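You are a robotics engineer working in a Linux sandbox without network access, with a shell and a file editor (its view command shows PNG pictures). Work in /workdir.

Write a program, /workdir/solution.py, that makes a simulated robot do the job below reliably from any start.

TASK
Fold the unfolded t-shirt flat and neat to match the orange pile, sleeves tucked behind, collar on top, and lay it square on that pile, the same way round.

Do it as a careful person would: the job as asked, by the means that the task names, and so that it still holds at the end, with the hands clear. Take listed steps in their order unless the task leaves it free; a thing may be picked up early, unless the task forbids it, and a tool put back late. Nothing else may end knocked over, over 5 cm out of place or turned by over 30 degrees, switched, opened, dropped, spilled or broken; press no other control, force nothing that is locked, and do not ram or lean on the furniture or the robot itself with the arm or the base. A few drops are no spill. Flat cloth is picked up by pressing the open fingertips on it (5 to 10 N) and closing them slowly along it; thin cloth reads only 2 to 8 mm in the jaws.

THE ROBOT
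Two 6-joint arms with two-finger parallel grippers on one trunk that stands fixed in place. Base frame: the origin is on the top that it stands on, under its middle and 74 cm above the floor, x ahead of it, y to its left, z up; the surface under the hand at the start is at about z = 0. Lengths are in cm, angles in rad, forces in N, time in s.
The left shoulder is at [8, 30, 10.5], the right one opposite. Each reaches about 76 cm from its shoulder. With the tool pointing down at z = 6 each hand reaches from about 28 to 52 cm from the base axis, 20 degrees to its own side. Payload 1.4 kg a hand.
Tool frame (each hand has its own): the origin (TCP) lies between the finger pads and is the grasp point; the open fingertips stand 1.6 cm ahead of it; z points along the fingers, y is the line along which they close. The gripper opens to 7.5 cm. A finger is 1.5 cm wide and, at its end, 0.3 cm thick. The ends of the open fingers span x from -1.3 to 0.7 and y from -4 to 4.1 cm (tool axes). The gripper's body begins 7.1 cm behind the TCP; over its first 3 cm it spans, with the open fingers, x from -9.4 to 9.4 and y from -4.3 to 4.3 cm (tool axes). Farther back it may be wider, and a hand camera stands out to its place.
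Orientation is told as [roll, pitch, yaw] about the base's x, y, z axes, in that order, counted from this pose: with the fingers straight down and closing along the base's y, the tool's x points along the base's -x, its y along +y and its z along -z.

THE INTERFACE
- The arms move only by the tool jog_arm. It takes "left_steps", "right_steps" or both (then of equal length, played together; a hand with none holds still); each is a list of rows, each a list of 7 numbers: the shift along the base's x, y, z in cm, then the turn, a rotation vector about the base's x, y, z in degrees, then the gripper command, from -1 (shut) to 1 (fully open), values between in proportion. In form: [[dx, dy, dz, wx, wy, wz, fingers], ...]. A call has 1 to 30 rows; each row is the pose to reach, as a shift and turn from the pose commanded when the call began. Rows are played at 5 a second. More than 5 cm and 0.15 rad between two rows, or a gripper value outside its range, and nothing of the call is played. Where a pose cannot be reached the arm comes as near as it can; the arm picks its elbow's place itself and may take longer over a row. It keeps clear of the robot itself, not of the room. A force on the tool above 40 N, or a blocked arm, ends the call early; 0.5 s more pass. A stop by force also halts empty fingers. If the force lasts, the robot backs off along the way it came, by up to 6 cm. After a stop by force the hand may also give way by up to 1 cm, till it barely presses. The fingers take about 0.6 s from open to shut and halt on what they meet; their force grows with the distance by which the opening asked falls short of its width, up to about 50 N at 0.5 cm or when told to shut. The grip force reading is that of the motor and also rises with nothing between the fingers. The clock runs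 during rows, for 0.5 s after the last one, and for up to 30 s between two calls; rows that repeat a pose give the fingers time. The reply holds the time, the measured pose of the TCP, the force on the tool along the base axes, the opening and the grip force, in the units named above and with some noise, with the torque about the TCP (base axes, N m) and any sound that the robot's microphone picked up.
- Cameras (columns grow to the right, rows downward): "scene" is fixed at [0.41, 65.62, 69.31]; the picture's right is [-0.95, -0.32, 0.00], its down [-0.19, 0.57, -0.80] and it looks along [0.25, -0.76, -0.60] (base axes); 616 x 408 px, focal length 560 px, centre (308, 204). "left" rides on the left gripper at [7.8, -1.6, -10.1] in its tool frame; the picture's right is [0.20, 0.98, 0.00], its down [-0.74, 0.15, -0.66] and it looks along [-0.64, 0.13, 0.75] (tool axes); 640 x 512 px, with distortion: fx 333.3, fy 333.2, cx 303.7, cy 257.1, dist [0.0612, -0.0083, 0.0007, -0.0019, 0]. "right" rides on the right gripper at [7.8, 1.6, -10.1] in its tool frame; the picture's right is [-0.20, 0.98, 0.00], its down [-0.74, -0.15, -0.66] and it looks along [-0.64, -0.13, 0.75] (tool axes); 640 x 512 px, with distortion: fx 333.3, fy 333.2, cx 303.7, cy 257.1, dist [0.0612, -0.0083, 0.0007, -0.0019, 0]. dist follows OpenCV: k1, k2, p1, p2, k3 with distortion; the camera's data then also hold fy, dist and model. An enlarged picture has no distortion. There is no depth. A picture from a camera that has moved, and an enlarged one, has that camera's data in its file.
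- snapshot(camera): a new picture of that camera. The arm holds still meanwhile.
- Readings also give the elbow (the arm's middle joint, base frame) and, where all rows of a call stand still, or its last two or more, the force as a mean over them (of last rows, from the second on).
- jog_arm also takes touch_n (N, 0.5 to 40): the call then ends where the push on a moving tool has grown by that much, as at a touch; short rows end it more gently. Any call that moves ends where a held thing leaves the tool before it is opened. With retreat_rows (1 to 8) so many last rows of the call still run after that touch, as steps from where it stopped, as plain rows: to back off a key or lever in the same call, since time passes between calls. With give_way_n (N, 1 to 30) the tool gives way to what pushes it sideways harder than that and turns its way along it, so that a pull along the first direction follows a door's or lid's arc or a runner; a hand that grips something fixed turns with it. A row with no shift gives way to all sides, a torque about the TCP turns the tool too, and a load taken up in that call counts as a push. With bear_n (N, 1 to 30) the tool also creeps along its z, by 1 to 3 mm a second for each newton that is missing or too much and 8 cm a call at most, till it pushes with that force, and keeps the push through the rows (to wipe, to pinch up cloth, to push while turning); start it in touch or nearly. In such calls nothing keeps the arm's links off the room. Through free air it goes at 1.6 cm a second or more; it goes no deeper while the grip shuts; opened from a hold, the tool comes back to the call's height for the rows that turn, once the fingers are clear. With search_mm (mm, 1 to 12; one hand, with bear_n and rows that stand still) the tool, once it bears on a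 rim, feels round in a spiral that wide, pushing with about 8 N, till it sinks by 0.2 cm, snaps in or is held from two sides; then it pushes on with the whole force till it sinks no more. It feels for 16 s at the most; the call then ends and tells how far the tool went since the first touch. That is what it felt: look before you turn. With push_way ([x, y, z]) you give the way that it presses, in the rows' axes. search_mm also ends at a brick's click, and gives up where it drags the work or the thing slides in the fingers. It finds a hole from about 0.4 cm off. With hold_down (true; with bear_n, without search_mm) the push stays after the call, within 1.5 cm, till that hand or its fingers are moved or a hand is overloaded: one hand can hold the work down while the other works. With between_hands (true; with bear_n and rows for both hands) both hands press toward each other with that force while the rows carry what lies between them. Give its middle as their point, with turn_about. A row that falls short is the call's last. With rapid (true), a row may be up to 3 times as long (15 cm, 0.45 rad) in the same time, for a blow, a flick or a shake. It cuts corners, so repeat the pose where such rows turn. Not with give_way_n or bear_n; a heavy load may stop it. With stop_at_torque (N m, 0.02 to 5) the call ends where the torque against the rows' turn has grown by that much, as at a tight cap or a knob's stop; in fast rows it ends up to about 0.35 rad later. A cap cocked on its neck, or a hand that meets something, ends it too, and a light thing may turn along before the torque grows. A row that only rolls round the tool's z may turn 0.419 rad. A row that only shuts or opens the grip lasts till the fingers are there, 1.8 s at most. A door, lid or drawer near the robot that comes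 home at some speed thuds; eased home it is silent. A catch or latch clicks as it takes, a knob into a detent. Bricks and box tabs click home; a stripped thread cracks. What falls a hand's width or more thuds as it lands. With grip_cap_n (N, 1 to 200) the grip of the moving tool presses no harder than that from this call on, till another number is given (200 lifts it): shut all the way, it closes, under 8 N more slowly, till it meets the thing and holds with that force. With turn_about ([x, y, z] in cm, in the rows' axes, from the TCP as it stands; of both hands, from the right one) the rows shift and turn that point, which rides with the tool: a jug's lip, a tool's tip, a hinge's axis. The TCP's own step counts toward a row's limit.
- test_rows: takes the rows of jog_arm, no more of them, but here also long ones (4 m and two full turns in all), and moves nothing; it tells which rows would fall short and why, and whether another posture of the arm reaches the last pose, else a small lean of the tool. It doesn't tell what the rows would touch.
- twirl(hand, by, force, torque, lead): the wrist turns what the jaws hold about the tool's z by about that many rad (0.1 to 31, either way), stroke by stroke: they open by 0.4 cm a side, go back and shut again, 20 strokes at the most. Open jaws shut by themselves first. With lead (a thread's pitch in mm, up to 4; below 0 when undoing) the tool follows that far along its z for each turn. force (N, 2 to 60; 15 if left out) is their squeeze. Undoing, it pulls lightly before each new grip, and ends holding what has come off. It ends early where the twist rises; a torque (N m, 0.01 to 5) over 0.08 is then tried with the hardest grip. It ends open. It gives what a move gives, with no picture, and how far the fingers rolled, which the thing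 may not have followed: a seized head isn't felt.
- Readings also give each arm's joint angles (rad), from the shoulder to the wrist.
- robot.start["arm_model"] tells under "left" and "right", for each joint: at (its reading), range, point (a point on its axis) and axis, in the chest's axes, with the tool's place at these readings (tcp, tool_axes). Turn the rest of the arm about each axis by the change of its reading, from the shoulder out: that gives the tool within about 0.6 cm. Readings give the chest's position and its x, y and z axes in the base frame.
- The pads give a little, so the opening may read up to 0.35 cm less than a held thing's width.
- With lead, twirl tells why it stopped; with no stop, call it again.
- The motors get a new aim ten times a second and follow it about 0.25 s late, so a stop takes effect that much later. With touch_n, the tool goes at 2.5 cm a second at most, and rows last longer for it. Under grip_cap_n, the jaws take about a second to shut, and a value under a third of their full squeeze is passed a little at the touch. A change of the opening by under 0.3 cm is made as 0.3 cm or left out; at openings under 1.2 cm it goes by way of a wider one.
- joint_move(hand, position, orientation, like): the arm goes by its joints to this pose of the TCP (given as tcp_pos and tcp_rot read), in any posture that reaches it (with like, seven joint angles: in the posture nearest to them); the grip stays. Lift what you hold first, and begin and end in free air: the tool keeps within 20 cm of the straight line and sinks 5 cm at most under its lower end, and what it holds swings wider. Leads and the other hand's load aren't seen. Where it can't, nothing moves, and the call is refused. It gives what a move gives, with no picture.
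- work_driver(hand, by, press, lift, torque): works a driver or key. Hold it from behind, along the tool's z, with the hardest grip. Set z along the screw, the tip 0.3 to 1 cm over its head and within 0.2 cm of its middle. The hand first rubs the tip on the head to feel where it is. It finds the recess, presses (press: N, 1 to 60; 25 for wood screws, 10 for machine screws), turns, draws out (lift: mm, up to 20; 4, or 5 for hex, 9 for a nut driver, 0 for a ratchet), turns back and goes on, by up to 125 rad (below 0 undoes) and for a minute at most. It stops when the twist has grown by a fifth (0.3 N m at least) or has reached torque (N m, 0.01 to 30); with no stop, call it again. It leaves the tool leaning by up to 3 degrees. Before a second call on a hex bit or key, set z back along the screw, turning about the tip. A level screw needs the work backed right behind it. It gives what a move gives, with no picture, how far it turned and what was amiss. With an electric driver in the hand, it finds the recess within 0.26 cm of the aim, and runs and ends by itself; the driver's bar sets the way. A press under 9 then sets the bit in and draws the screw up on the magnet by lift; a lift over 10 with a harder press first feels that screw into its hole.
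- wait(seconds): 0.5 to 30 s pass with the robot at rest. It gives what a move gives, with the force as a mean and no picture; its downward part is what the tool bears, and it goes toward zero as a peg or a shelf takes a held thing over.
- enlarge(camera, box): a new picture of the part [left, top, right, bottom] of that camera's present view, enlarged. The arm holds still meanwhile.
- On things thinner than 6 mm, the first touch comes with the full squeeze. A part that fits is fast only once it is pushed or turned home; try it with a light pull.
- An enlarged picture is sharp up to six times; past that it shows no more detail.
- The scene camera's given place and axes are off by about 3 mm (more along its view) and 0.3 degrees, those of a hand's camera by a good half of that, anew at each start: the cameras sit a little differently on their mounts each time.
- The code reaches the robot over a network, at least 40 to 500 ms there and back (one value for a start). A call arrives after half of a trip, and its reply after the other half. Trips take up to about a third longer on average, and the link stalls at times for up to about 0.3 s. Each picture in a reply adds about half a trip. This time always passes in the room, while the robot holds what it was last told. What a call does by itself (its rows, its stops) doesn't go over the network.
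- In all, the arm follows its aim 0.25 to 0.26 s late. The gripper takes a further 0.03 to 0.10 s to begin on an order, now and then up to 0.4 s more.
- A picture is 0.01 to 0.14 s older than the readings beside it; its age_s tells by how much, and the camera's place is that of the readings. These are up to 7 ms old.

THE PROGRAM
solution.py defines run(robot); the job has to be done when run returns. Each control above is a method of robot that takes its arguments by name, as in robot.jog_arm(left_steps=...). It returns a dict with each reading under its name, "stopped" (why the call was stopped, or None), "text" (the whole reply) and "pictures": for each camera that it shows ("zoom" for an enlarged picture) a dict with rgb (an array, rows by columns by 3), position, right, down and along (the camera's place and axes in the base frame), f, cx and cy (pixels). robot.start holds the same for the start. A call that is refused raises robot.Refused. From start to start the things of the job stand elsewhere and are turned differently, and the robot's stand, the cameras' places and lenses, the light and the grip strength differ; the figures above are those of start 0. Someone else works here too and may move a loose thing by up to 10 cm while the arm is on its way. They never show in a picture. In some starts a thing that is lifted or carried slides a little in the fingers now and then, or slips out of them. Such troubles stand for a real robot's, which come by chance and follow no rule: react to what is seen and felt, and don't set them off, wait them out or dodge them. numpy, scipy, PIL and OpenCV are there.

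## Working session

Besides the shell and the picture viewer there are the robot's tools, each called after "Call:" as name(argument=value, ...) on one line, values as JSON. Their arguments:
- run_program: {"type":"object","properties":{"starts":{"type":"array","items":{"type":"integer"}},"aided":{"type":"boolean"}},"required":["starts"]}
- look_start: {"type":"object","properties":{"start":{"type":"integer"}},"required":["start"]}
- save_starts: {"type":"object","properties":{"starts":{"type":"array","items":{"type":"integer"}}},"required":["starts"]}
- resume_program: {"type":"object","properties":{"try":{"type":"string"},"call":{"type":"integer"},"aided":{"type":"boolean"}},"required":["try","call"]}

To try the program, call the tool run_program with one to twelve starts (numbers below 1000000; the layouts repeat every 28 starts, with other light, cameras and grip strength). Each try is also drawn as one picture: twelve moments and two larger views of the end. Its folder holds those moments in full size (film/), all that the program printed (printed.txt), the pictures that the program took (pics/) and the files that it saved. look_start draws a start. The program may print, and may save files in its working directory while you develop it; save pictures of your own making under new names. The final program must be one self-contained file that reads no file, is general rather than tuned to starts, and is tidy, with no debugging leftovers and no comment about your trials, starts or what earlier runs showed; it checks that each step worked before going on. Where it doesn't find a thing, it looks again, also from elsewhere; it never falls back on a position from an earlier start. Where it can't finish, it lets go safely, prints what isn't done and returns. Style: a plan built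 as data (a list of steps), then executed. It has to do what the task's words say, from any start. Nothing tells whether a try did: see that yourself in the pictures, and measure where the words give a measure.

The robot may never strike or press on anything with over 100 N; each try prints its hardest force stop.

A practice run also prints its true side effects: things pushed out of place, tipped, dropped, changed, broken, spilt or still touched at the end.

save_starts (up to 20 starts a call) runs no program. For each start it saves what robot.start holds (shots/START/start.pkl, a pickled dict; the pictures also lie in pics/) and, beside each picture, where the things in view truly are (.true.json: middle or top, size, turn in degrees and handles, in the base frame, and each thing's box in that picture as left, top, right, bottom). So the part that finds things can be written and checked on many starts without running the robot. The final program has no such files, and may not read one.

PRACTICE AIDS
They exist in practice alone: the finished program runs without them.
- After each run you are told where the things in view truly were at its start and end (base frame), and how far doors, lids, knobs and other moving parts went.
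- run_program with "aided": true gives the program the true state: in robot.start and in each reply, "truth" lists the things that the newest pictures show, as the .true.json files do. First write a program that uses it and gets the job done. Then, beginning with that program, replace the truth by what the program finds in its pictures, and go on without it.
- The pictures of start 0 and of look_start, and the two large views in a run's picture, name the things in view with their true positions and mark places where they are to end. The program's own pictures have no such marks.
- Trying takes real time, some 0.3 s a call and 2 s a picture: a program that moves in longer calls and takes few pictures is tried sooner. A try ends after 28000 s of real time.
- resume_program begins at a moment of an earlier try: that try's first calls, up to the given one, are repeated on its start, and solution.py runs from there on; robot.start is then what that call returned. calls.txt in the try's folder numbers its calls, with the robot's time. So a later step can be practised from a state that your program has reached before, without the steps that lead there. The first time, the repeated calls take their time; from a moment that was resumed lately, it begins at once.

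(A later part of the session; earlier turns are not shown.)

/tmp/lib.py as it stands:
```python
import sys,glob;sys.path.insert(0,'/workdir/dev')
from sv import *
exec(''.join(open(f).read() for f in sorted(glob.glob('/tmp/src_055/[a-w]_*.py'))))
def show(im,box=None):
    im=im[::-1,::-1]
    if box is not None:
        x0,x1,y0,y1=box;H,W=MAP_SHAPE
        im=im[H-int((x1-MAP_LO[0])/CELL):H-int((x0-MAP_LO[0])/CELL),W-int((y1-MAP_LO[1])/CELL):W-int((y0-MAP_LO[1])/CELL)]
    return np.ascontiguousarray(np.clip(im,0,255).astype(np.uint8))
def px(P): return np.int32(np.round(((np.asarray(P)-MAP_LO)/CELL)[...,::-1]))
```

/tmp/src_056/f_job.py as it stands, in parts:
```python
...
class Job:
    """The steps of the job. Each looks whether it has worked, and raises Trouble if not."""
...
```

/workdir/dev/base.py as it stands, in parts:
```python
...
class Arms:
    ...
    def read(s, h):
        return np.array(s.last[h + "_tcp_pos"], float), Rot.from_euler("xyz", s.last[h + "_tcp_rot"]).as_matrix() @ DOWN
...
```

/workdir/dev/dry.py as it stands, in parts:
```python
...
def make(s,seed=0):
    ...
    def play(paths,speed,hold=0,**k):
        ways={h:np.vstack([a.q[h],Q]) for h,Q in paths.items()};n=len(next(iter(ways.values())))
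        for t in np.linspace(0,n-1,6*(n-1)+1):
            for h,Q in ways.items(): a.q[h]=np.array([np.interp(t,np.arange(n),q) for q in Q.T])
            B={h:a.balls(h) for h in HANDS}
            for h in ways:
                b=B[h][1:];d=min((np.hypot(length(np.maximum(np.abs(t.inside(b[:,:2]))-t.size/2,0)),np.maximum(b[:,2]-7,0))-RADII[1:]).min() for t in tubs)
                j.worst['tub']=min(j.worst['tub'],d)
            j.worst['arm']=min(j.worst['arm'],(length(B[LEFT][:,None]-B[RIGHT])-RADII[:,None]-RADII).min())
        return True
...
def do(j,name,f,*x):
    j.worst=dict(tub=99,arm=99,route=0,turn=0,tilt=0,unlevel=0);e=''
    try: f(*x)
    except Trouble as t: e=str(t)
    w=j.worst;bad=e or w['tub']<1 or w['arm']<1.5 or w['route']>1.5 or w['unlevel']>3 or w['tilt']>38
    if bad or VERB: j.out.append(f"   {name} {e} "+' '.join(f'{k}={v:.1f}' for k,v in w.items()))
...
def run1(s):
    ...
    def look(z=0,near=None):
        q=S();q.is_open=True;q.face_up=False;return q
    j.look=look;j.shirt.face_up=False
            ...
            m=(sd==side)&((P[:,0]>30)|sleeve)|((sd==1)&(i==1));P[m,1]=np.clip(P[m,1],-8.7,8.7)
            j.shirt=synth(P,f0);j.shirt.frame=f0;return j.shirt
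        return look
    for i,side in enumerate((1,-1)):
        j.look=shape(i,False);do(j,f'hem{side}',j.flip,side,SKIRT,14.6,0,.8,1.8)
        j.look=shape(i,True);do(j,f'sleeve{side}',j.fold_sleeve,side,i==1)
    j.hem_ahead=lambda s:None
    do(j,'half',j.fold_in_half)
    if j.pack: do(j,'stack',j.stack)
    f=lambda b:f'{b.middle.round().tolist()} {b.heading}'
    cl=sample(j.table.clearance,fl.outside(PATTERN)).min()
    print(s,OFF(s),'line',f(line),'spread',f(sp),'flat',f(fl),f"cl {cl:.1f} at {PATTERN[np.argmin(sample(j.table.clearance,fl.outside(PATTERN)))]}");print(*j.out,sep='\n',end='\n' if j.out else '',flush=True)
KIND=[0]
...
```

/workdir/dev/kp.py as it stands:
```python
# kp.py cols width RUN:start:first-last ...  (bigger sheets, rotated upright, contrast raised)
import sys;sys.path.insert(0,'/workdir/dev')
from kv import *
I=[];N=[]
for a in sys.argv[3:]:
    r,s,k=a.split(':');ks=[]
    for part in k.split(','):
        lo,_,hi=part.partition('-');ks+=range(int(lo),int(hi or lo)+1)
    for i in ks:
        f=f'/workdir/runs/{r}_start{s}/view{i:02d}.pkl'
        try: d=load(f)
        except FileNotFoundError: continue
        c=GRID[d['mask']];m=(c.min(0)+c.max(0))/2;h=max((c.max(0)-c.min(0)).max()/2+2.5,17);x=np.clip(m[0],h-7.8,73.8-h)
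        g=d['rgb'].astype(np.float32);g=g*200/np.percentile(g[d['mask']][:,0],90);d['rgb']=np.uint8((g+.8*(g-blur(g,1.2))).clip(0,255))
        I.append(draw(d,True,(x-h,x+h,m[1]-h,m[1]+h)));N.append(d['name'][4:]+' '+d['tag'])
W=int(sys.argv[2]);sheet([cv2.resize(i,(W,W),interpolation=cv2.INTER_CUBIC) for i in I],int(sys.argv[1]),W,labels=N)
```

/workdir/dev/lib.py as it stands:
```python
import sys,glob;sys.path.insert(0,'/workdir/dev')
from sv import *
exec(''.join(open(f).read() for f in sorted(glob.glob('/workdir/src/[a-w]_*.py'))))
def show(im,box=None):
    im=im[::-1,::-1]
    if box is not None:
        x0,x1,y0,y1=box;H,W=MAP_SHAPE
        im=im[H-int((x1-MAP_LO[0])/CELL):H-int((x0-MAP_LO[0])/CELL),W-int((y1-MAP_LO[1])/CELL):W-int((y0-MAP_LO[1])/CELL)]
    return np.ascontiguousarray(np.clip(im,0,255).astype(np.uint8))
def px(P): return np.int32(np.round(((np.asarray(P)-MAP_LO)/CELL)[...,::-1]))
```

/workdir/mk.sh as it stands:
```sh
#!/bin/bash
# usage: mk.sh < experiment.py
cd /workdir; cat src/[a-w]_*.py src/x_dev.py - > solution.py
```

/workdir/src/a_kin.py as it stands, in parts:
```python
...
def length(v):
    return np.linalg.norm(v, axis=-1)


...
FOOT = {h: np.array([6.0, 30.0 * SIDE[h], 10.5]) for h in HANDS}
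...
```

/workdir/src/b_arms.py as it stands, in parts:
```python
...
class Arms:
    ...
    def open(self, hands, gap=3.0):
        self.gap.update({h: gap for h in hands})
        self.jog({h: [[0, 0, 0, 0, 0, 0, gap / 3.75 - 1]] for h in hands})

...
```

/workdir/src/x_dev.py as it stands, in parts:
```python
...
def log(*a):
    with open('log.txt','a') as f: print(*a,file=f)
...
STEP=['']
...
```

```bash
cd /workdir; python - <<'E'
s=open('dev/dry.py').read()
s=s.replace("""    if j.pack: do(j,'stack',j.stack)
""","""    if j.pack: do(j,'stack',j.stack)
    pile=j.table.pile;j.both=pile;bare=[2.5,0];j.look_at_stack=lambda:bare.pop(0);do(j,'square',j.square_up)
    j.held_at=pile.middle;j.table.find_pile=lambda:None;do(j,'back',j.take_back)
""")
s=s.replace("""                j.worst['tub']=min(j.worst['tub'],d)
""","""                j.worst['tub']=min(j.worst['tub'],d);j.worst['elbow']=min(j.worst['elbow'],a.q[h][2]);j.worst['axis']=min(j.worst['axis'],length(B[h][9,:2]-FOOT[h][:2]))
""").replace("dict(tub=99,","dict(elbow=9,axis=99,tub=99,").replace("bad=e or","bad=e or w['elbow']<.5 or w['axis']<6 or")
open('dev/dry.py','w').write(s)
E
(python dev/dry.py 3 5 6 9 15 17 > /tmp/d1.txt & python dev/dry.py 8 12 16 18 24 7 > /tmp/d2.txt; wait); cat /tmp/d1.txt /tmp/d2.txt | cut -c1-170
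```

```text
Traceback (most recent call last):
  File "/workdir/dev/dry.py", line 100, in <module>
    for s in map(int,sys.argv[1:]): KIND[0]=s%2;run1(s)
                                                ~~~~^^^
  File "/workdir/dev/dry.py", line 71, in run1
    do(j,'spread',j.spread);sp=F[-1]
    ~~^^^^^^^^^^^^^^^^^^^^^
  File "/workdir/dev/dry.py", line 51, in do
    try: f(*x)
         ~^^^^
  File "<string>", line 1103, in spread
AttributeError: 'S' object has no attribute 'mask'
Traceback (most recent call last):
  File "/workdir/dev/dry.py", line 100, in <module>
    for s in map(int,sys.argv[1:]): KIND[0]=s%2;run1(s)
                                                ~~~~^^^
  File "/workdir/dev/dry.py", line 71, in run1
    do(j,'spread',j.spread);sp=F[-1]
    ~~^^^^^^^^^^^^^^^^^^^^^
  File "/workdir/dev/dry.py", line 51, in do
    try: f(*x)
         ~^^^^
  File "<string>", line 1103, in spread
AttributeError: 'S' object has no attribute 'mask'
```

```bash
cd /workdir; sed -i 's/q=S();q.is_open=True;q.face_up=False;return q/q=S();q.is_open=True;q.face_up=False;q.mask=np.zeros(MAP_SHAPE,bool);return q/' dev/dry.py
(python dev/dry.py 3 5 6 9 15 17 > /tmp/d1.txt & python dev/dry.py 8 12 16 18 24 7 > /tmp/d2.txt; wait); cat /tmp/d1.txt /tmp/d2.txt | cut -c1-170
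```

```text
3 0 line [44.0, -1.0] 85 spread [54.0, 21.0] 170 flat [21.0, 34.0] -15 cl -1.5 at [ 10.  -23.8]
5 20 line [46.0, -5.0] 80 spread [51.0, 8.0] 165 flat [21.0, 20.0] -35 cl 0.3 at [ 17.3 -21. ]
6 0 line [41.0, 3.0] 90 spread [53.0, 23.0] 170 flat [22.0, 31.0] -10 cl 0.7 at [ 10.  -23.8]
   lay_flat  elbow=0.6 axis=24.9 tub=0.7 arm=3.2 route=0.0 turn=84.5 tilt=35.3 unlevel=0.3
9 10 line [46.0, -4.0] 90 spread [55.0, 20.0] 175 flat [21.0, 31.0] -30 cl 3.0 at [ 17.3 -21. ]
15 20 line [44.0, -6.0] 90 spread [55.0, 20.0] 175 flat [21.0, 28.0] -35 cl 5.3 at [ 0. -5.]
17 10 line [45.0, 2.0] 85 spread [55.0, 20.0] 175 flat [22.0, 30.0] -35 cl 2.0 at [ 17.3 -21. ]
8 0 line [40.0, 7.0] 90 spread [51.0, 21.0] 165 flat [21.0, 33.0] -10 cl -0.3 at [ 10.  -23.8]
   lay_flat  elbow=0.6 axis=25.0 tub=0.0 arm=2.4 route=0.3 turn=83.1 tilt=48.0 unlevel=4.7
12 0 line [45.0, -1.0] 90 spread [54.0, 21.0] 170 flat [20.0, 35.0] -15 cl -0.3 at [ 10.  -23.8]
16 20 line [46.0, -5.0] 80 spread [52.0, 10.0] 165 flat [21.0, 22.0] -35 cl 0.3 at [ 17.3 -21. ]
18 20 line [46.0, -5.0] 80 spread [50.0, 8.0] 165 flat [19.0, 18.0] -35 cl 1.9 at [ 17.3 -21. ]
24 20 line [45.0, -5.0] 90 spread [55.0, 20.0] 175 flat [21.0, 30.0] -30 cl 5.2 at [ 0. -5.]
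7 10 line [48.0, -2.0] 90 spread [55.0, 20.0] 175 flat [22.0, 27.0] -35 cl 2.9 at [ 17.3 -21. ]/workdir/dev/dry.py:45: RuntimeWarning: invalid value encountered in arccos
  R=a.arm[h].pose(q)[1];j.worst['tilt']=max(j.worst['tilt'],np.degrees(np.arccos(-R[2,2])));j.worst['unlevel']=max(j.worst['unlevel'],abs(np.degrees(np.arcsin(R[2,1]))))
```

```bash
cd /workdir; cat > /tmp/e7.py <<'E'
_req=Job.require
def require(self,good,passable,trouble):
    if STEP[0]!='check_strip' or not passable: return _req(self,good,passable,trouble)
    if not good: log('   WOULD REJECT',trouble)
Job.require=require
CUT=760
class Cut(Exception): pass
_att2=attempt
def attempt(job,name,action,*a):
    if job.arms.last['time']>CUT and action.__name__ in('take_out','draw_out','spread','take_back'): raise Cut()
    return _att2(job,name,action,*a)
_run=run
def run(robot):
    try: _run(robot)
    except Cut: print('cut')
E
./mk.sh < /tmp/e7.py; python -c "import solution"; rm -rf /tmp/src_057; cp -r src /tmp/src_057
```

```text
(no output)
```

Call:
run_program(starts=[112,114,117,119,122,125,129,133,134,137,138,139], aided=true)

```text
start 112: the program ran to its end; ended at 809 s after 267 calls; force stops 0; side effects: none; picture: runs/057_start112/film.png
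truly, at the start (base frame, cm): orange t-shirt middle [20.2, 0.0, 3.9], its own corners (two of the hem, then the upper outer ends) [[22.7, 4.9, 0.5], [21.7, -1.6, 0.6], [21.6, -8.6, 0.5], [16.6, 7.1, 0.5]], the middle of its top edge [20.4, -5.5, 4.5], 17% lying open; red napkin middle [43.3, -31.1, 2.0], its own corners [[35.5, -36.4, 2.3], [51.3, -37.0, 0.7], [51.2, -24.7, 0.5], [35.8, -24.8, 1.0]], 24% lying open; napkin tub middle [43.3, -24.5, 3.0], turned -90.0 degrees; green napkin middle [43.4, -17.8, 2.0], its own corners [[36.3, -26.6, 0.6], [50.9, -25.8, 0.6], [51.2, -12.2, 0.7], [35.4, -12.8, 0.5]], 27% lying open; laundry tub middle [20.7, 0.0, 3.5], turned -95.0 degrees
truly, at the end (base frame, cm): orange t-shirt middle [45.8, 26.3, 0.8], its own corners (two of the hem, then the upper outer ends) [[49.7, 21.1, 0.7], [58.2, 48.3, 2.7], [26.8, 42.4, 0.6], [49.3, 1.3, 1.0]], the middle of its top edge [31.0, 16.5, 0.2], 73% lying open; red napkin middle [43.3, -31.1, 2.0], its own corners [[35.5, -36.4, 2.3], [51.3, -37.0, 0.7], [51.2, -24.7, 0.5], [35.8, -24.8, 1.0]], 24% lying open; napkin tub middle [43.3, -24.5, 3.0], turned -90.0 degrees; green napkin middle [43.4, -17.8, 2.0], its own corners [[36.3, -26.6, 0.6], [50.9, -25.8, 0.6], [51.2, -12.2, 0.7], [35.4, -12.8, 0.5]], 27% lying open; laundry tub middle [19.0, -0.2, 3.5], turned -89.0 degrees
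331 s, lay it flat, face down: the place to pinch is out of reach
672 s, check that it lies square on the pile: the shirt on the pile is wrong in its place
805 s, spread it by its ends: the shirt lies face up
cut

start 114: the program ran to its end; ended at 895 s after 312 calls; force stops 0; side effects: none; picture: runs/057_start114/film.png
truly, at the start (base frame, cm): orange t-shirt middle [21.1, -25.0, 3.9], its own corners (two of the hem, then the upper outer ends) [[23.8, -20.2, 0.5], [22.6, -26.6, 0.6], [22.3, -33.6, 0.5], [17.8, -17.8, 0.5]], the middle of its top edge [21.2, -30.5, 4.5], 17% lying open; green napkin middle [43.4, -37.8, 2.0], its own corners [[36.3, -46.6, 0.6], [50.9, -45.8, 0.6], [51.2, -32.2, 0.7], [35.4, -32.8, 0.5]], 27% lying open; napkin tub middle [43.3, -44.5, 3.0], turned -90.0 degrees; laundry tub middle [21.7, -25.0, 3.5], turned -96.0 degrees; red napkin middle [43.3, -51.1, 2.0], its own corners [[35.5, -56.4, 2.3], [51.3, -57.0, 0.7], [51.2, -44.7, 0.5], [35.8, -44.8, 1.0]], 24% lying open; towel tub middle [43.3, 67.5, 3.0], turned -90.0 degrees; blue tea towel middle [43.7, 67.7, 2.0], its own corners [[51.2, 58.5, 1.2], [47.4, 78.1, 0.5], [35.8, 77.5, 2.2], [35.4, 58.4, 4.4]], 25% lying open
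truly, at the end (base frame, cm): orange t-shirt middle [15.9, 51.7, 5.5], its own corners (two of the hem, then the upper outer ends) [[23.7, 53.5, 5.0], [24.4, 52.2, 4.8], [14.0, 45.4, 5.1], [18.4, 49.1, 6.5]], the middle of its top edge [26.5, 49.9, 4.9], 26% lying open; green napkin middle [43.4, -37.8, 2.0], its own corners [[36.3, -46.6, 0.6], [50.9, -45.8, 0.6], [51.2, -32.2, 0.7], [35.4, -32.8, 0.5]], 27% lying open; laundry tub middle [21.7, -25.0, 3.5], turned -96.0 degrees; napkin tub middle [43.3, -44.5, 3.0], turned -90.0 degrees; red napkin middle [43.3, -51.1, 2.0], its own corners [[35.5, -56.4, 2.3], [51.3, -57.0, 0.7], [51.2, -44.7, 0.5], [35.8, -44.8, 1.0]], 24% lying open; folded orange t-shirt middle [16.8, 52.9, 3.1], turned -93.0 degrees; folded orange t-shirt middle [19.2, 51.9, 1.0], turned -96.0 degrees
260 s, spread it by its ends: the shirt did not fall open
428 s, lay it flat, face down: the shirt does not lie open and face down
530 s, spread it by its ends: the shirt did not fall open
891 s, check that it lies square on the pile: the shirt on the pile is wrong in its place
cut

start 117: the program ran to its end; ended at 764 s after 245 calls; force stops 0; side effects: none; picture: runs/057_start117/film.png
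truly, at the start (base frame, cm): orange t-shirt middle [21.3, -21.5, 3.9], its own corners (two of the hem, then the upper outer ends) [[23.2, -16.3, 0.5], [22.9, -22.9, 0.6], [23.6, -29.8, 0.5], [17.0, -14.8, 0.5]], the middle of its top edge [22.0, -26.9, 4.5], 17% lying open; green napkin middle [43.4, -37.8, 2.0], its own corners [[36.3, -46.6, 0.6], [50.9, -45.8, 0.6], [51.2, -32.2, 0.7], [35.4, -32.8, 0.5]], 27% lying open; napkin tub middle [43.3, -44.5, 3.0], turned -90.0 degrees; folded orange t-shirt middle [26.3, 40.1, 3.1], turned -86.0 degrees; folded orange t-shirt middle [27.5, 40.7, 1.0], turned -89.0 degrees; laundry tub middle [21.8, -21.4, 3.5], turned -89.0 degrees; red napkin middle [43.3, -51.1, 2.0], its own corners [[35.5, -56.4, 2.3], [51.3, -57.0, 0.7], [51.2, -44.7, 0.5], [35.8, -44.8, 1.0]], 24% lying open; towel tub middle [43.3, 67.5, 3.0], turned -90.0 degrees; blue tea towel middle [43.7, 67.7, 2.0], its own corners [[51.2, 58.5, 1.2], [47.4, 78.1, 0.5], [35.8, 77.5, 2.2], [35.4, 58.4, 4.4]], 25% lying open
truly, at the end (base frame, cm): orange t-shirt middle [35.2, 7.9, 0.7], its own corners (two of the hem, then the upper outer ends) [[59.9, 10.1, 1.1], [47.5, -12.7, 1.2], [14.2, -6.2, 0.5], [38.2, 29.6, 3.1]], the middle of its top edge [21.8, 16.8, 0.8], 83% lying open; green napkin middle [43.4, -37.8, 2.0], its own corners [[36.3, -46.6, 0.6], [50.9, -45.8, 0.6], [51.2, -32.2, 0.7], [35.4, -32.8, 0.5]], 27% lying open; napkin tub middle [43.3, -44.5, 3.0], turned -90.0 degrees; laundry tub middle [21.8, -21.4, 3.5], turned -89.0 degrees; red napkin middle [43.3, -51.1, 2.0], its own corners [[35.5, -56.4, 2.3], [51.3, -57.0, 0.7], [51.2, -44.7, 0.5], [35.8, -44.8, 1.0]], 24% lying open; folded orange t-shirt middle [26.3, 40.1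, 3.1], turned -86.0 degrees; folded orange t-shirt middle [27.5, 40.7, 1.0], turned -89.0 degrees
240 s, spread it by its ends: the shirt did not fall open
369 s, spread it by its ends: the shirt lies face up
502 s, lay it flat, face down: a move was stopped: stopped in row 8 (left hand): the held thing left the tool; the commanded pose is now the measured one
609 s, spread it by its ends: the shirt did not fall open
760 s, lay it flat, face down: the shirt does not lie open and face down
cut

start 119: the program ran to its end; ended at 620 s after 220 calls; force stops 0; side effects: none; picture: runs/057_start119/film.png
truly, at the start (base frame, cm): orange t-shirt middle [23.1, -17.2, 3.9], its own corners (two of the hem, then the upper outer ends) [[25.7, -12.3, 0.5], [24.6, -18.8, 0.6], [24.3, -25.8, 0.5], [19.7, -10.0, 0.5]], the middle of its top edge [23.2, -22.7, 4.5], 17% lying open; green napkin middle [43.4, -27.8, 2.0], its own corners [[36.3, -36.6, 0.6], [50.9, -35.8, 0.6], [51.2, -22.2, 0.7], [35.4, -22.8, 0.5]], 27% lying open; napkin tub middle [43.3, -34.5, 3.0], turned -90.0 degrees; red napkin middle [43.3, -41.1, 2.0], its own corners [[35.5, -46.4, 2.3], [51.3, -47.0, 0.7], [51.2, -34.7, 0.5], [35.8, -34.8, 1.0]], 24% lying open; laundry tub middle [23.6, -17.1, 3.5], turned -96.0 degrees; folded orange t-shirt middle [21.9, 50.7, 3.1], turned -72.0 degrees; folded orange t-shirt middle [22.9, 51.8, 1.0], turned -75.0 degrees
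truly, at the end (base frame, cm): orange t-shirt middle [20.2, 49.5, 5.7], its own corners (two of the hem, then the upper outer ends) [[26.5, 53.3, 5.1], [28.2, 51.3, 4.8], [21.9, 45.5, 6.0], [20.2, 55.8, 5.4]], the middle of its top edge [31.3, 52.4, 4.3], 27% lying open; napkin tub middle [43.3, -34.5, 3.0], turned -90.0 degrees; red napkin middle [43.3, -41.1, 2.0], its own corners [[35.5, -46.4, 2.3], [51.3, -47.0, 0.7], [51.2, -34.7, 0.5], [35.8, -34.8, 1.0]], 24% lying open; green napkin middle [43.4, -27.8, 2.0], its own corners [[36.3, -36.6, 0.6], [50.9, -35.8, 0.6], [51.2, -22.2, 0.7], [35.4, -22.8, 0.5]], 27% lying open; laundry tub middle [23.6, -17.1, 3.5], turned -96.0 degrees; folded orange t-shirt middle [21.9, 50.7, 3.1], turned -72.0 degrees; folded orange t-shirt middle [22.9, 51.8, 1.0], turned -75.0 degrees
264 s, spread it by its ends: the shirt lies face up
The shirt lies on the pile of 20.8 by 17.5 cm; together they measure 21.9 by 19.1 cm, and 0.7 cm of the pile show at most.

start 122: the program ran to its end; ended at 944 s after 323 calls; force stops 0; side effects: none; picture: runs/057_start122/film.png
truly, at the start (base frame, cm): orange t-shirt middle [18.8, -2.4, 3.9], its own corners (two of the hem, then the upper outer ends) [[19.4, 3.1, 0.5], [20.7, -3.4, 0.6], [23.0, -10.0, 0.5], [13.0, 3.1, 0.5]], the middle of its top edge [20.7, -7.6, 4.5], 17% lying open; red napkin middle [43.3, -31.1, 2.0], its own corners [[35.5, -36.4, 2.3], [51.3, -37.0, 0.7], [51.2, -24.7, 0.5], [35.8, -24.8, 1.0]], 24% lying open; napkin tub middle [43.3, -24.5, 3.0], turned -90.0 degrees; green napkin middle [43.4, -17.8, 2.0], its own corners [[36.3, -26.6, 0.6], [50.9, -25.8, 0.6], [51.2, -12.2, 0.7], [35.4, -12.8, 0.5]], 27% lying open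; laundry tub middle [19.2, -2.2, 3.5], turned -75.0 degrees
truly, at the end (base frame, cm): orange t-shirt middle [52.8, 24.3, 1.4], its own corners (two of the hem, then the upper outer ends) [[55.5, 32.4, 2.0], [60.3, 21.4, 0.8], [52.7, 30.1, 1.6], [53.8, 20.8, 1.3]], the middle of its top edge [64.2, 24.7, 0.2], 27% lying open; red napkin middle [43.3, -31.1, 2.0], its own corners [[35.5, -36.4, 2.3], [51.3, -37.0, 0.7], [51.2, -24.7, 0.5], [35.8, -24.8, 1.0]], 24% lying open; napkin tub middle [43.3, -24.5, 3.0], turned -90.0 degrees; green napkin middle [43.4, -17.8, 2.0], its own corners [[36.3, -26.6, 0.6], [50.9, -25.8, 0.6], [51.2, -12.2, 0.7], [35.4, -12.8, 0.5]], 27% lying open; laundry tub middle [19.2, -2.2, 3.5], turned -75.0 degrees
307 s, lay it flat, face down: the shirt does not lie open and face down
445 s, lay it flat, face down: the shirt does not lie open and face down
533 s, spread it by its ends: the shirt did not fall open
626 s, spread it by its ends: the shirt did not fall open
941 s, check that it is neat: the folded shirt is wrong in its print
cut

start 125: the program ran to its end; ended at 772 s after 247 calls; force stops 0; side effects: none; picture: runs/057_start125/film.png
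truly, at the start (base frame, cm): orange t-shirt middle [20.8, -27.0, 3.9], its own corners (two of the hem, then the upper outer ends) [[22.7, -21.8, 0.5], [22.5, -28.4, 0.6], [23.2, -35.3, 0.5], [16.4, -20.4, 0.5]], the middle of its top edge [21.7, -32.4, 4.5], 17% lying open; green napkin middle [43.4, -37.8, 2.0], its own corners [[36.3, -46.6, 0.6], [50.9, -45.8, 0.6], [51.2, -32.2, 0.7], [35.4, -32.8, 0.5]], 27% lying open; napkin tub middle [43.3, -44.5, 3.0], turned -90.0 degrees; laundry tub middle [21.3, -26.9, 3.5], turned -88.0 degrees; red napkin middle [43.3, -51.1, 2.0], its own corners [[35.5, -56.4, 2.3], [51.3, -57.0, 0.7], [51.2, -44.7, 0.5], [35.8, -44.8, 1.0]], 24% lying open; towel tub middle [43.3, 67.5, 3.0], turned -90.0 degrees; blue tea towel middle [43.7, 67.7, 2.0], its own corners [[51.2, 58.5, 1.2], [47.4, 78.1, 0.5], [35.8, 77.5, 2.2], [35.4, 58.4, 4.4]], 25% lying open
truly, at the end (base frame, cm): orange t-shirt middle [42.6, 24.8, 1.4], its own corners (two of the hem, then the upper outer ends) [[36.0, 1.3, 1.2], [41.0, 9.5, 2.9], [50.1, 32.1, 0.6], [43.5, 28.7, 0.1]], the middle of its top edge [41.9, 44.8, 0.2], 34% lying open; green napkin middle [43.4, -37.8, 2.0], its own corners [[36.3, -46.6, 0.6], [50.9, -45.8, 0.6], [51.2, -32.2, 0.7], [35.4, -32.8, 0.5]], 27% lying open; laundry tub middle [21.3, -26.9, 3.5], turned -88.0 degrees; napkin tub middle [43.3, -44.5, 3.0], turned -90.0 degrees; red napkin middle [43.3, -51.1, 2.0], its own corners [[35.5, -56.4, 2.3], [51.3, -57.0, 0.7], [51.2, -44.7, 0.5], [35.8, -44.8, 1.0]], 24% lying open
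358 s, spread it by its ends: the shirt did not fall open
728 s, check that it is neat: the folded shirt is wrong in its print
cut

start 129: the program ran to its end; ended at 779 s after 240 calls; force stops 0; side effects: none; picture: runs/057_start129/film.png
truly, at the start (base frame, cm): orange t-shirt middle [22.4, -13.2, 3.9], its own corners (two of the hem, then the upper outer ends) [[25.1, -8.3, 0.5], [23.8, -14.8, 0.6], [23.5, -21.7, 0.5], [19.1, -5.9, 0.5]], the middle of its top edge [22.4, -18.6, 4.5], 17% lying open; green napkin middle [43.4, -27.8, 2.0], its own corners [[36.3, -36.6, 0.6], [50.9, -35.8, 0.6], [51.2, -22.2, 0.7], [35.4, -22.8, 0.5]], 27% lying open; napkin tub middle [43.3, -34.5, 3.0], turned -90.0 degrees; red napkin middle [43.3, -41.1, 2.0], its own corners [[35.5, -46.4, 2.3], [51.3, -47.0, 0.7], [51.2, -34.7, 0.5], [35.8, -34.8, 1.0]], 24% lying open; laundry tub middle [22.9, -13.1, 3.5], turned -97.0 degrees; folded orange t-shirt middle [21.8, 50.8, 3.1], turned -64.0 degrees; folded orange t-shirt middle [22.5, 51.4, 1.0], turned -67.0 degrees
truly, at the end (base frame, cm): orange t-shirt middle [47.4, 25.7, 1.2], its own corners (two of the hem, then the upper outer ends) [[47.1, 18.4, 1.4], [52.8, 4.0, 0.2], [46.8, 5.8, 0.7], [46.5, 51.4, 2.2]], the middle of its top edge [40.8, 26.9, 1.5], 42% lying open; napkin tub middle [43.3, -34.5, 3.0], turned -90.0 degrees; red napkin middle [43.3, -41.1, 2.0], its own corners [[35.5, -46.4, 2.3], [51.3, -47.0, 0.7], [51.2, -34.7, 0.5], [35.8, -34.8, 1.0]], 24% lying open; green napkin middle [43.4, -27.8, 2.0], its own corners [[36.3, -36.6, 0.6], [50.9, -35.8, 0.6], [51.2, -22.2, 0.7], [35.4, -22.8, 0.5]], 27% lying open; laundry tub middle [22.9, -13.1, 3.5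], turned -97.0 degrees
347 s, lay it flat, face down: the shirt does not lie open and face down
506 s, lay it flat, face down: the shirt does not lie open and face down
609 s, spread it by its ends: the shirt did not fall open
712 s, spread it by its ends: the shirt lies face up
cut

start 133: the program ran to its end; ended at 943 s after 332 calls; force stops 0; side effects: none; picture: runs/057_start133/film.png
truly, at the start (base frame, cm): orange t-shirt middle [19.9, -6.3, 3.9], its own corners (two of the hem, then the upper outer ends) [[22.3, -1.4, 0.5], [21.4, -7.8, 0.6], [21.4, -14.8, 0.5], [16.2, 0.7, 0.5]], the middle of its top edge [20.2, -11.8, 4.5], 17% lying open; red napkin middle [43.3, -31.1, 2.0], its own corners [[35.5, -36.4, 2.3], [51.3, -37.0, 0.7], [51.2, -24.7, 0.5], [35.8, -24.8, 1.0]], 24% lying open; napkin tub middle [43.3, -24.5, 3.0], turned -90.0 degrees; green napkin middle [43.4, -17.8, 2.0], its own corners [[36.3, -26.6, 0.6], [50.9, -25.8, 0.6], [51.2, -12.2, 0.7], [35.4, -12.8, 0.5]], 27% lying open; laundry tub middle [20.4, -6.2, 3.5], turned -94.0 degrees
truly, at the end (base frame, cm): orange t-shirt middle [18.2, 64.5, 5.5], its own corners (two of the hem, then the upper outer ends) [[25.3, 64.5, 5.0], [26.3, 62.9, 5.1], [19.4, 68.7, 5.8], [18.3, 60.6, 6.0]], the middle of its top edge [30.5, 64.7, 4.3], 26% lying open; red napkin middle [43.3, -31.1, 2.0], its own corners [[35.5, -36.4, 2.3], [51.3, -37.0, 0.7], [51.2, -24.7, 0.5], [35.8, -24.8, 1.0]], 24% lying open; napkin tub middle [43.3, -24.5, 3.0], turned -90.0 degrees; green napkin middle [43.4, -17.8, 2.0], its own corners [[36.3, -26.6, 0.6], [50.9, -25.8, 0.6], [51.2, -12.2, 0.7], [35.4, -12.8, 0.5]], 27% lying open; folded orange t-shirt middle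 [19.5, 63.9, 3.1], turned -100.0 degrees; folded orange t-shirt middle [20.8, 63.4, 1.0], turned -102.0 degrees; laundry tub middle [20.4, -6.2, 3.5], turned -94.0 degrees; blue tea towel middle [43.7, 87.7, 2.0], its own corners [[51.2, 78.5, 1.2], [47.4, 98.1, 0.5], [35.8, 97.5, 2.2], [35.4, 78.4, 4.4]], 25% lying open; towel tub middle [43.3, 87.5, 3.0], turned -90.0 degrees
477 s, check that it lies square on the pile: the shirt on the pile is wrong in its place
602 s, spread it by its ends: the shirt lies face up
The shirt lies on the pile of 21.4 by 17.4 cm; together they measure 22.4 by 18.7 cm, and 0.7 cm of the pile show at most.

start 134: the program ran to its end; ended at 674 s after 223 calls; force stops 0; side effects: none; picture: runs/057_start134/film.png
truly, at the start (base frame, cm): orange t-shirt middle [18.9, -4.5, 3.9], its own corners (two of the hem, then the upper outer ends) [[22.2, -0.1, 0.5], [20.1, -6.3, 0.6], [18.8, -13.2, 0.5], [16.7, 3.1, 0.5]], the middle of its top edge [18.1, -9.9, 4.5], 17% lying open; red napkin middle [43.3, -31.1, 2.0], its own corners [[35.5, -36.4, 2.3], [51.3, -37.0, 0.7], [51.2, -24.7, 0.5], [35.8, -24.8, 1.0]], 24% lying open; napkin tub middle [43.3, -24.5, 3.0], turned -90.0 degrees; green napkin middle [43.4, -17.8, 2.0], its own corners [[36.3, -26.6, 0.6], [50.9, -25.8, 0.6], [51.2, -12.2, 0.7], [35.4, -12.8, 0.5]], 27% lying open; laundry tub middle [19.4, -4.5, 3.5], turned -105.0 degrees
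truly, at the end (base frame, cm): orange t-shirt middle [16.7, 72.8, 5.6], its own corners (two of the hem, then the upper outer ends) [[24.0, 75.4, 5.7], [25.5, 73.0, 5.2], [16.3, 67.3, 5.0], [19.2, 69.8, 6.5]], the middle of its top edge [28.4, 72.7, 4.3], 25% lying open; red napkin middle [43.3, -31.1, 2.0], its own corners [[35.5, -36.4, 2.3], [51.3, -37.0, 0.7], [51.2, -24.7, 0.5], [35.8, -24.8, 1.0]], 24% lying open; napkin tub middle [43.3, -24.5, 3.0], turned -90.0 degrees; green napkin middle [43.4, -17.8, 2.0], its own corners [[36.3, -26.6, 0.6], [50.9, -25.8, 0.6], [51.2, -12.2, 0.7], [35.4, -12.8, 0.5]], 27% lying open; laundry tub middle [19.4, -4.5, 3.5], turned -105.0 degrees; folded orange t-shirt middle [17.8, 73.3, 3.1], turned -88.0 degrees
274 s, spread it by its ends: the shirt lies face up
The shirt lies on the pile of 21.2 by 17.6 cm; together they measure 21.8 by 17.7 cm, and 1.1 cm of the pile show at most.

start 137: the program ran to its end; ended at 792 s after 261 calls; force stops 0; side effects: none; picture: runs/057_start137/film.png
truly, at the start (base frame, cm): orange t-shirt middle [20.7, -8.0, 3.9], its own corners (two of the hem, then the upper outer ends) [[21.5, -2.6, 0.5], [22.6, -9.0, 0.6], [24.7, -15.7, 0.5], [15.1, -2.4, 0.5]], the middle of its top edge [22.6, -13.2, 4.5], 17% lying open; red napkin middle [43.3, -31.1, 2.0], its own corners [[35.5, -36.4, 2.3], [51.3, -37.0, 0.7], [51.2, -24.7, 0.5], [35.8, -24.8, 1.0]], 24% lying open; napkin tub middle [43.3, -24.5, 3.0], turned -90.0 degrees; green napkin middle [43.4, -17.8, 2.0], its own corners [[36.3, -26.6, 0.6], [50.9, -25.8, 0.6], [51.2, -12.2, 0.7], [35.4, -12.8, 0.5]], 27% lying open; laundry tub middle [21.2, -7.8, 3.5], turned -77.0 degrees
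truly, at the end (base frame, cm): orange t-shirt middle [49.6, 25.6, 1.0], its own corners (two of the hem, then the upper outer ends) [[51.2, -1.4, 0.2], [41.3, 16.1, 0.2], [59.5, 41.2, 0.1], [32.5, 20.6, 0.1]], the middle of its top edge [45.3, 42.0, 0.2], 49% lying open; red napkin middle [43.3, -31.1, 2.0], its own corners [[35.5, -36.4, 2.3], [51.3, -37.0, 0.7], [51.2, -24.7, 0.5], [35.8, -24.8, 1.0]], 24% lying open; napkin tub middle [43.3, -24.5, 3.0], turned -90.0 degrees; green napkin middle [43.4, -17.8, 2.0], its own corners [[36.3, -26.6, 0.6], [50.9, -25.8, 0.6], [51.2, -12.2, 0.7], [35.4, -12.8, 0.5]], 27% lying open; laundry tub middle [21.2, -7.8, 3.5], turned -77.0 degrees
485 s, check that it lies square on the pile: the shirt on the pile is wrong in its place
654 s, lay it flat, face down: the shirt does not lie open and face down
788 s, spread it by its ends: the shirt lies face up
cut

start 138: the program ran to its end; ended at 951 s after 302 calls; force stops 0; side effects: none; picture: runs/057_start138/film.png
truly, at the start (base frame, cm): orange t-shirt middle [22.0, -18.2, 3.9], its own corners (two of the hem, then the upper outer ends) [[23.8, -13.0, 0.5], [23.7, -19.5, 0.6], [24.5, -26.5, 0.5], [17.5, -11.6, 0.5]], the middle of its top edge [22.9, -23.6, 4.5], 17% lying open; green napkin middle [43.4, -27.8, 2.0], its own corners [[36.3, -36.6, 0.6], [50.9, -35.8, 0.6], [51.2, -22.2, 0.7], [35.4, -22.8, 0.5]], 27% lying open; napkin tub middle [43.3, -34.5, 3.0], turned -90.0 degrees; red napkin middle [43.3, -41.1, 2.0], its own corners [[35.5, -46.4, 2.3], [51.3, -47.0, 0.7], [51.2, -34.7, 0.5], [35.8, -34.8, 1.0]], 24% lying open; laundry tub middle [22.5, -18.1, 3.5], turned -87.0 degrees; folded orange t-shirt middle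 [18.3, 53.9, 3.1], turned -86.0 degrees; folded orange t-shirt middle [19.6, 54.6, 1.0], turned -88.0 degrees
truly, at the end (base frame, cm): orange t-shirt middle [41.3, 26.3, 2.0], its own corners (two of the hem, then the upper outer ends) [[43.1, 43.3, 0.2], [45.8, 33.1, 1.1], [43.4, 12.6, 1.7], [44.8, 23.3, 0.1]], the middle of its top edge [34.0, 17.1, 0.6], 30% lying open; napkin tub middle [43.3, -34.5, 3.0], turned -90.0 degrees; red napkin middle [43.3, -41.1, 2.0], its own corners [[35.5, -46.4, 2.3], [51.3, -47.0, 0.7], [51.2, -34.7, 0.5], [35.8, -34.8, 1.0]], 24% lying open; green napkin middle [43.4, -27.8, 2.0], its own corners [[36.3, -36.6, 0.6], [50.9, -35.8, 0.6], [51.2, -22.2, 0.7], [35.4, -22.8, 0.5]], 27% lying open; laundry tub middle [22.5, -18.1, 3.5], turned -87.0 degrees; folded orange t-shirt middle [18.3, 53.9, 3.1], turned -85.0 degrees
284 s, spread it by its ends: the shirt did not fall open
710 s, check that it lies square on the pile: the shirt on the pile is wrong in its place
946 s, draw it out: the shirt stays bunched
cut

start 139: the program ran to its end; ended at 546 s after 163 calls; force stops 0; side effects: none; picture: runs/057_start139/film.png
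truly, at the start (base frame, cm): orange t-shirt middle [20.2, -8.1, 3.9], its own corners (two of the hem, then the upper outer ends) [[21.4, -2.8, 0.5], [22.0, -9.3, 0.6], [23.6, -16.1, 0.5], [15.0, -2.1, 0.5]], the middle of its top edge [21.6, -13.5, 4.5], 17% lying open; red napkin middle [43.3, -31.1, 2.0], its own corners [[35.5, -36.4, 2.3], [51.3, -37.0, 0.7], [51.2, -24.7, 0.5], [35.8, -24.8, 1.0]], 24% lying open; napkin tub middle [43.3, -24.5, 3.0], turned -90.0 degrees; green napkin middle [43.4, -17.8, 2.0], its own corners [[36.3, -26.6, 0.6], [50.9, -25.8, 0.6], [51.2, -12.2, 0.7], [35.4, -12.8, 0.5]], 27% lying open; laundry tub middle [20.6, -8.0, 3.5], turned -81.0 degrees
truly, at the end (base frame, cm): orange t-shirt middle [18.2, 69.8, 5.5], its own corners (two of the hem, then the upper outer ends) [[24.9, 72.4, 5.4], [25.4, 65.9, 5.2], [18.8, 75.4, 5.1], [20.2, 66.3, 6.8]], the middle of its top edge [29.7, 69.2, 4.3], 26% lying open; red napkin middle [43.3, -31.1, 2.0], its own corners [[35.5, -36.4, 2.3], [51.3, -37.0, 0.7], [51.2, -24.7, 0.5], [35.8, -24.8, 1.0]], 24% lying open; napkin tub middle [43.3, -24.5, 3.0], turned -90.0 degrees; green napkin middle [43.4, -17.8, 2.0], its own corners [[36.3, -26.6, 0.6], [50.9, -25.8, 0.6], [51.2, -12.2, 0.7], [35.4, -12.8, 0.5]], 27% lying open; laundry tub middle [20.6, -8.0, 3.5], turned -81.0 degrees; folded orange t-shirt middle [19.0, 69.3, 3.1], turned -87.0 degrees; folded orange t-shirt middle [20.1, 69.8, 1.0], turned -90.0 degrees
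The shirt lies on the pile of 21.1 by 17.1 cm; together they measure 21.9 by 18.4 cm, and 1.1 cm of the pile show at most.
```

```bash
cd /workdir; python /tmp/a6.py 057 | cut -c1-200; grep -E "   stack|WOULD|^TROUBLE (check|square|stack|take)" runs/057*/log.txt | sed 's/runs.057_start//; s/.log.txt:/ /' | cut -c1-130; A=$(grep -H "KEEP.*square_up" runs/057*/log.txt | sed -E 's/runs.057_start([0-9]+).log.txt: +KEEP ([0-9]+).*/057:\1:\2/' | tr '\n' ' '); python dev/kp.py 4 380 $A
```

```text
12: .s26 sS47 => [4] no n0.89 sh0.38 sl0.11 1057
    => [5] OPEN n0.96 sh0.96 sl0.67 840
    FLAT sh49 => [9] OPEN n0.97 sh0.83 sl0.78 1103
    FLAT .h36 hs49 => [20] OPEN/up n1.00 sh0.91 sl0.75 1086
14: .N24 .h44 hs49 => [5] no n0.83 sh0.57 sl0.30 680
    .h43 h.48 => [9] OPEN n0.99 sh0.91 sl0.78 820
    FLAT .h45 => [13] no n0.82 sh0.77 sl0.30 742
    HS52 => [16] OPEN n0.98 sh0.68 sl0.63 940
    FLAT
17: .s25 SH50 => [4] no n0.96 sh0.61 sl0.28 658
    .S33 .H50 => [8] OPEN/up n1.00 sh0.97 sl0.77 835
    sS47 => [11] OPEN n0.73 sh0.82 sl0.54 1147
    h.48 => [14] no n0.84 sh0.56 sl0.33 819
    sh49 => [17] OPEN n0.91 sh0.96 sl0.50 896
    FLAT
19: .N25 Nh42 hs46 => [5] OPEN/up n0.97 sh0.95 sl0.59 898
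    .h46 => [8] OPEN n0.79 sh0.69 sl0.44 752
    FLAT FLAT
22: .s25 sS46 => [4] no n0.86 sh0.50 sl0.04 991
    => [5] OPEN n0.97 sh0.47 sl0.64 698
    FLAT H.47 => [9] OPEN n0.93 sh0.87 sl0.43 799
    FLAT H.50 => [13] no n0.83 sh0.42 sl0.23 753
    SH49 => [16] no n0.96 sh0.17 sl0.37 529
    sS46 => [19] OPEN n1.00 sh0.44 sl0.84 1092
    FLAT
25: .s26 .h43 h.37 Nh44 hN44 => [7] no n0.87 sh0.78 sl0.01 778
    sS47 => [10] no n0.89 sh0.40 sl0.07 1032
    => [11] OPEN n0.94 sh0.95 sl0.68 823
    FLAT NH47
29: .s27 sS48 => [4] no n0.86 sh0.43 sl0.10 1038
    => [5] OPEN n0.96 sh0.82 sl0.76 755
    FLAT HS50 => [9] OPEN n0.96 sh0.76 sl0.62 781
    FLAT .S46 => [13] no n0.92 sh0.02 sl0.47 567
    hs48 => [16] OPEN/up n0.98 sh0.91 sl0.73 1040
    sh49
33: .N25 sh45 => [4] OPEN n0.99 sh0.97 sl0.64 863
    FLAT sh35 hs50 => [15] OPEN/up n0.95 sh0.85 sl0.65 1019
    sh50 => [18] OPEN n0.99 sh0.92 sl0.61 981
    FLAT
34: .h22 .S42 SH48 => [5] OPEN/up n0.99 sh0.74 sl0.57 994
    sS46 => [8] no n0.84 sh0.50 sl0.07 982
    => [9] OPEN n0.98 sh0.92 sl0.58 976
    FLAT
37: .s25 sh50 => [4] OPEN n0.98 sh0.77 sl0.57 1006
    FLAT .H30 H.46 => [15] OPEN n0.76 sh0.69 sl0.55 669
    FLAT ..42 .H49 => [20] OPEN/up n0.99 sh0.96 sl0.63 738
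38: .S24 sh42 h.45 => [5] no n0.98 sh0.26 sl0.45 615
    HS49 => [8] OPEN n0.97 sh0.73 sl0.66 1008
    FLAT FLAT ..38 ..42 ..39 ..42 ..36 .S42
39: .s30 sh48 => [4] OPEN n0.99 sh0.91 sl0.65 949
    FLAT
112    stack [17.5 64.6] -9 [20.8 17.5] fill 0.96 print 38 [-2.5  0.1] rel [-0.2  0.2]
112    stack [56.  26.5] 0 [21.3 19.1] fill 0.89 print 34 [-0.2 -1.6] rel [ 43.7 -31.8]
112    stack [18.  65.2] -3 [22.2 19.1] fill 0.93 print 36 [ 0.3 -0.3] rel [0.5 0.9]
112 TROUBLE check_stack Trouble('the shirt on the pile is wrong in its place') line ['require', 'require']
112    stack [17.7 64.6] -8 [21.7 17.5] fill 0.97 print 38 [-3.   0.2] rel [0.3 0.3]
114    stack [18.2 51.4] -4 [21.3 17.8] fill 0.96 print 32 [-2.4  0.2] rel [ 0.3 -0.2]
114    stack [47.8 13. ] -34 [20.5 18.2] fill 0.94 print 33 [-1.1 -1.8] rel [ 31.6 -36.5]
114    stack [17.6 52. ] 2 [23.9 19. ] fill 0.95 print 27 [-0.1 -1.2] rel [-0.6  0.8]
114    stack [17.  51.8] 0 [22.4 19.2] fill 0.97 print 28 [-2.8 -1.3] rel [-1.2  0.7]
114 TROUBLE check_stack Trouble('the shirt on the pile is wrong in its place') line ['require', 'require']
119    stack [21.9 51.1] 17 [20.8 17.4] fill 0.97 print 37 [-2.6  0.1] rel [ 0.1 -0.1]
119    stack [47.1 13.4] -30 [20.5 18.4] fill 0.93 print 36 [-1.  -0.6] rel [ 11.5 -43.6]
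119    stack [21.4 50.4] 17 [21.9 19.1] fill 0.96 print 32 [-1.5 -0.2] rel [-0.6 -0.2]
122    stack [27.9 62.6] -22 [21.1 17.5] fill 0.96 print 29 [-2.   0.1] rel [0.1 0.2]
122    stack [53.6 25.1] 7 [20.5 19. ] fill 0.93 print 30 [-0.8 -2.2] rel [ 37.6 -25.1]
122 TROUBLE check_pack Trouble('the folded shirt is wrong in its print') line ['require', 'require']
125    stack [17.5 51.6] 4 [21.4 17.9] fill 0.97 print 30 [-2.2  0.2] rel [ 0.1 -0.2]
125    stack [48.4 15.7] -23 [20.1 18.7] fill 0.93 print 30 [-1.3 -2.4] rel [ 27.4 -38.3]
125 TROUBLE check_pack Trouble('the folded shirt is wrong in its print') line ['require', 'require']
133    stack [19.6 64.4] -11 [21.2 17.5] fill 0.96 print 33 [-2.3  0.1] rel [0.1 0.1]
133    stack [49.4 26.3] -21 [20.  18.3] fill 0.9 print 32 [-1.8 -1. ] rel [ 36.2 -31.8]
133    stack [19.4 65.1] -6 [21.9 18.8] fill 0.93 print 29 [-1.7 -0.1] rel [-0.3  0.9]
133 TROUBLE check_stack Trouble('the shirt on the pile is wrong in its place') line ['require', 'require']
133    stack [19.7 64.8] -12 [21.4 17.2] fill 0.96 print 33 [-2.6 -0.2] rel [0.  0.7]
133    stack [19.5 64.8] -11 [21.4 17.4] fill 0.96 print 32 [-2.5 -0. ] rel [-0.2  0.3]
133    stack [51.2 26.9] -10 [20.5 17.9] fill 0.89 print 30 [-1.4 -1. ] rel [ 37.9 -31.3]
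133    stack [19.9 64.6] -4 [22.4 18.7] fill 0.93 print 33 [-2.   0.9] rel [0.5 0.2]
134    stack [17.2 73.6] 0 [21.2 17.6] fill 0.96 print 35 [-2.2 -0.1] rel [-0.4  0.7]
134    stack [49.9 27.9] -19 [19.6 17.2] fill 0.92 print 30 [-1.2 -1.8] rel [ 31.8 -46. ]
134    stack [17.  73.5] 4 [21.8 17.7] fill 0.96 print 27 [-1.2 -0.5] rel [-0.2  0.2]
137    stack [17.4 73. ] 3 [21.3 17.3] fill 0.95 print 32 [-2.1 -0.3] rel [-0.3  0.7]
137    stack [55.8 23.7] 0 [21.2 17.8] fill 0.91 print 29 [-1.1  0.1] rel [ 35.1 -51.4]
137    stack [18.1 73.6] 6 [22.7 19.2] fill 0.91 print 31 [-1.9  1.1] rel [0.7 0.8]
137 TROUBLE check_stack Trouble('the shirt on the pile is wrong in its place') line ['require', 'require']
137    stack [17.4 72.9] 4 [21.2 17.6] fill 0.96 print 32 [-2.1 -0.1] rel [-0.   0.2]
138    stack [17.5 53.8] 4 [21.1 17.4] fill 0.97 print 32 [-2.3  0.1] rel [0.  0.1]
138    stack [47.6 16.3] -34 [21.7 18.9] fill 0.9 print 30 [-0.7 -1.5] rel [ 27.1 -39.4]
138    stack [17.9 54.1] 9 [21.8 19.7] fill 0.94 print 28 [-0.7 -0.5] rel [0.5 0.6]
138 TROUBLE check_stack Trouble('the shirt on the pile is wrong in its place') line ['require', 'require']
138    stack [17.6 53.7] 3 [21.2 17.5] fill 0.97 print 33 [-2.4  0.1] rel [0.1 0.2]
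139    stack [19.4 69.8] 1 [21.1 17.1] fill 0.96 print 33 [-2.2 -0.2] rel [0.1 0.3]
139    stack [53.5 25.8] -8 [20.4 18.8] fill 0.9 print 31 [-1.4 -1.8] rel [ 32.2 -45.2]
139    stack [19.7 70.2] 3 [21.9 18.4] fill 0.95 print 30 [-1.1 -0.5] rel [0.4 0.6]
```

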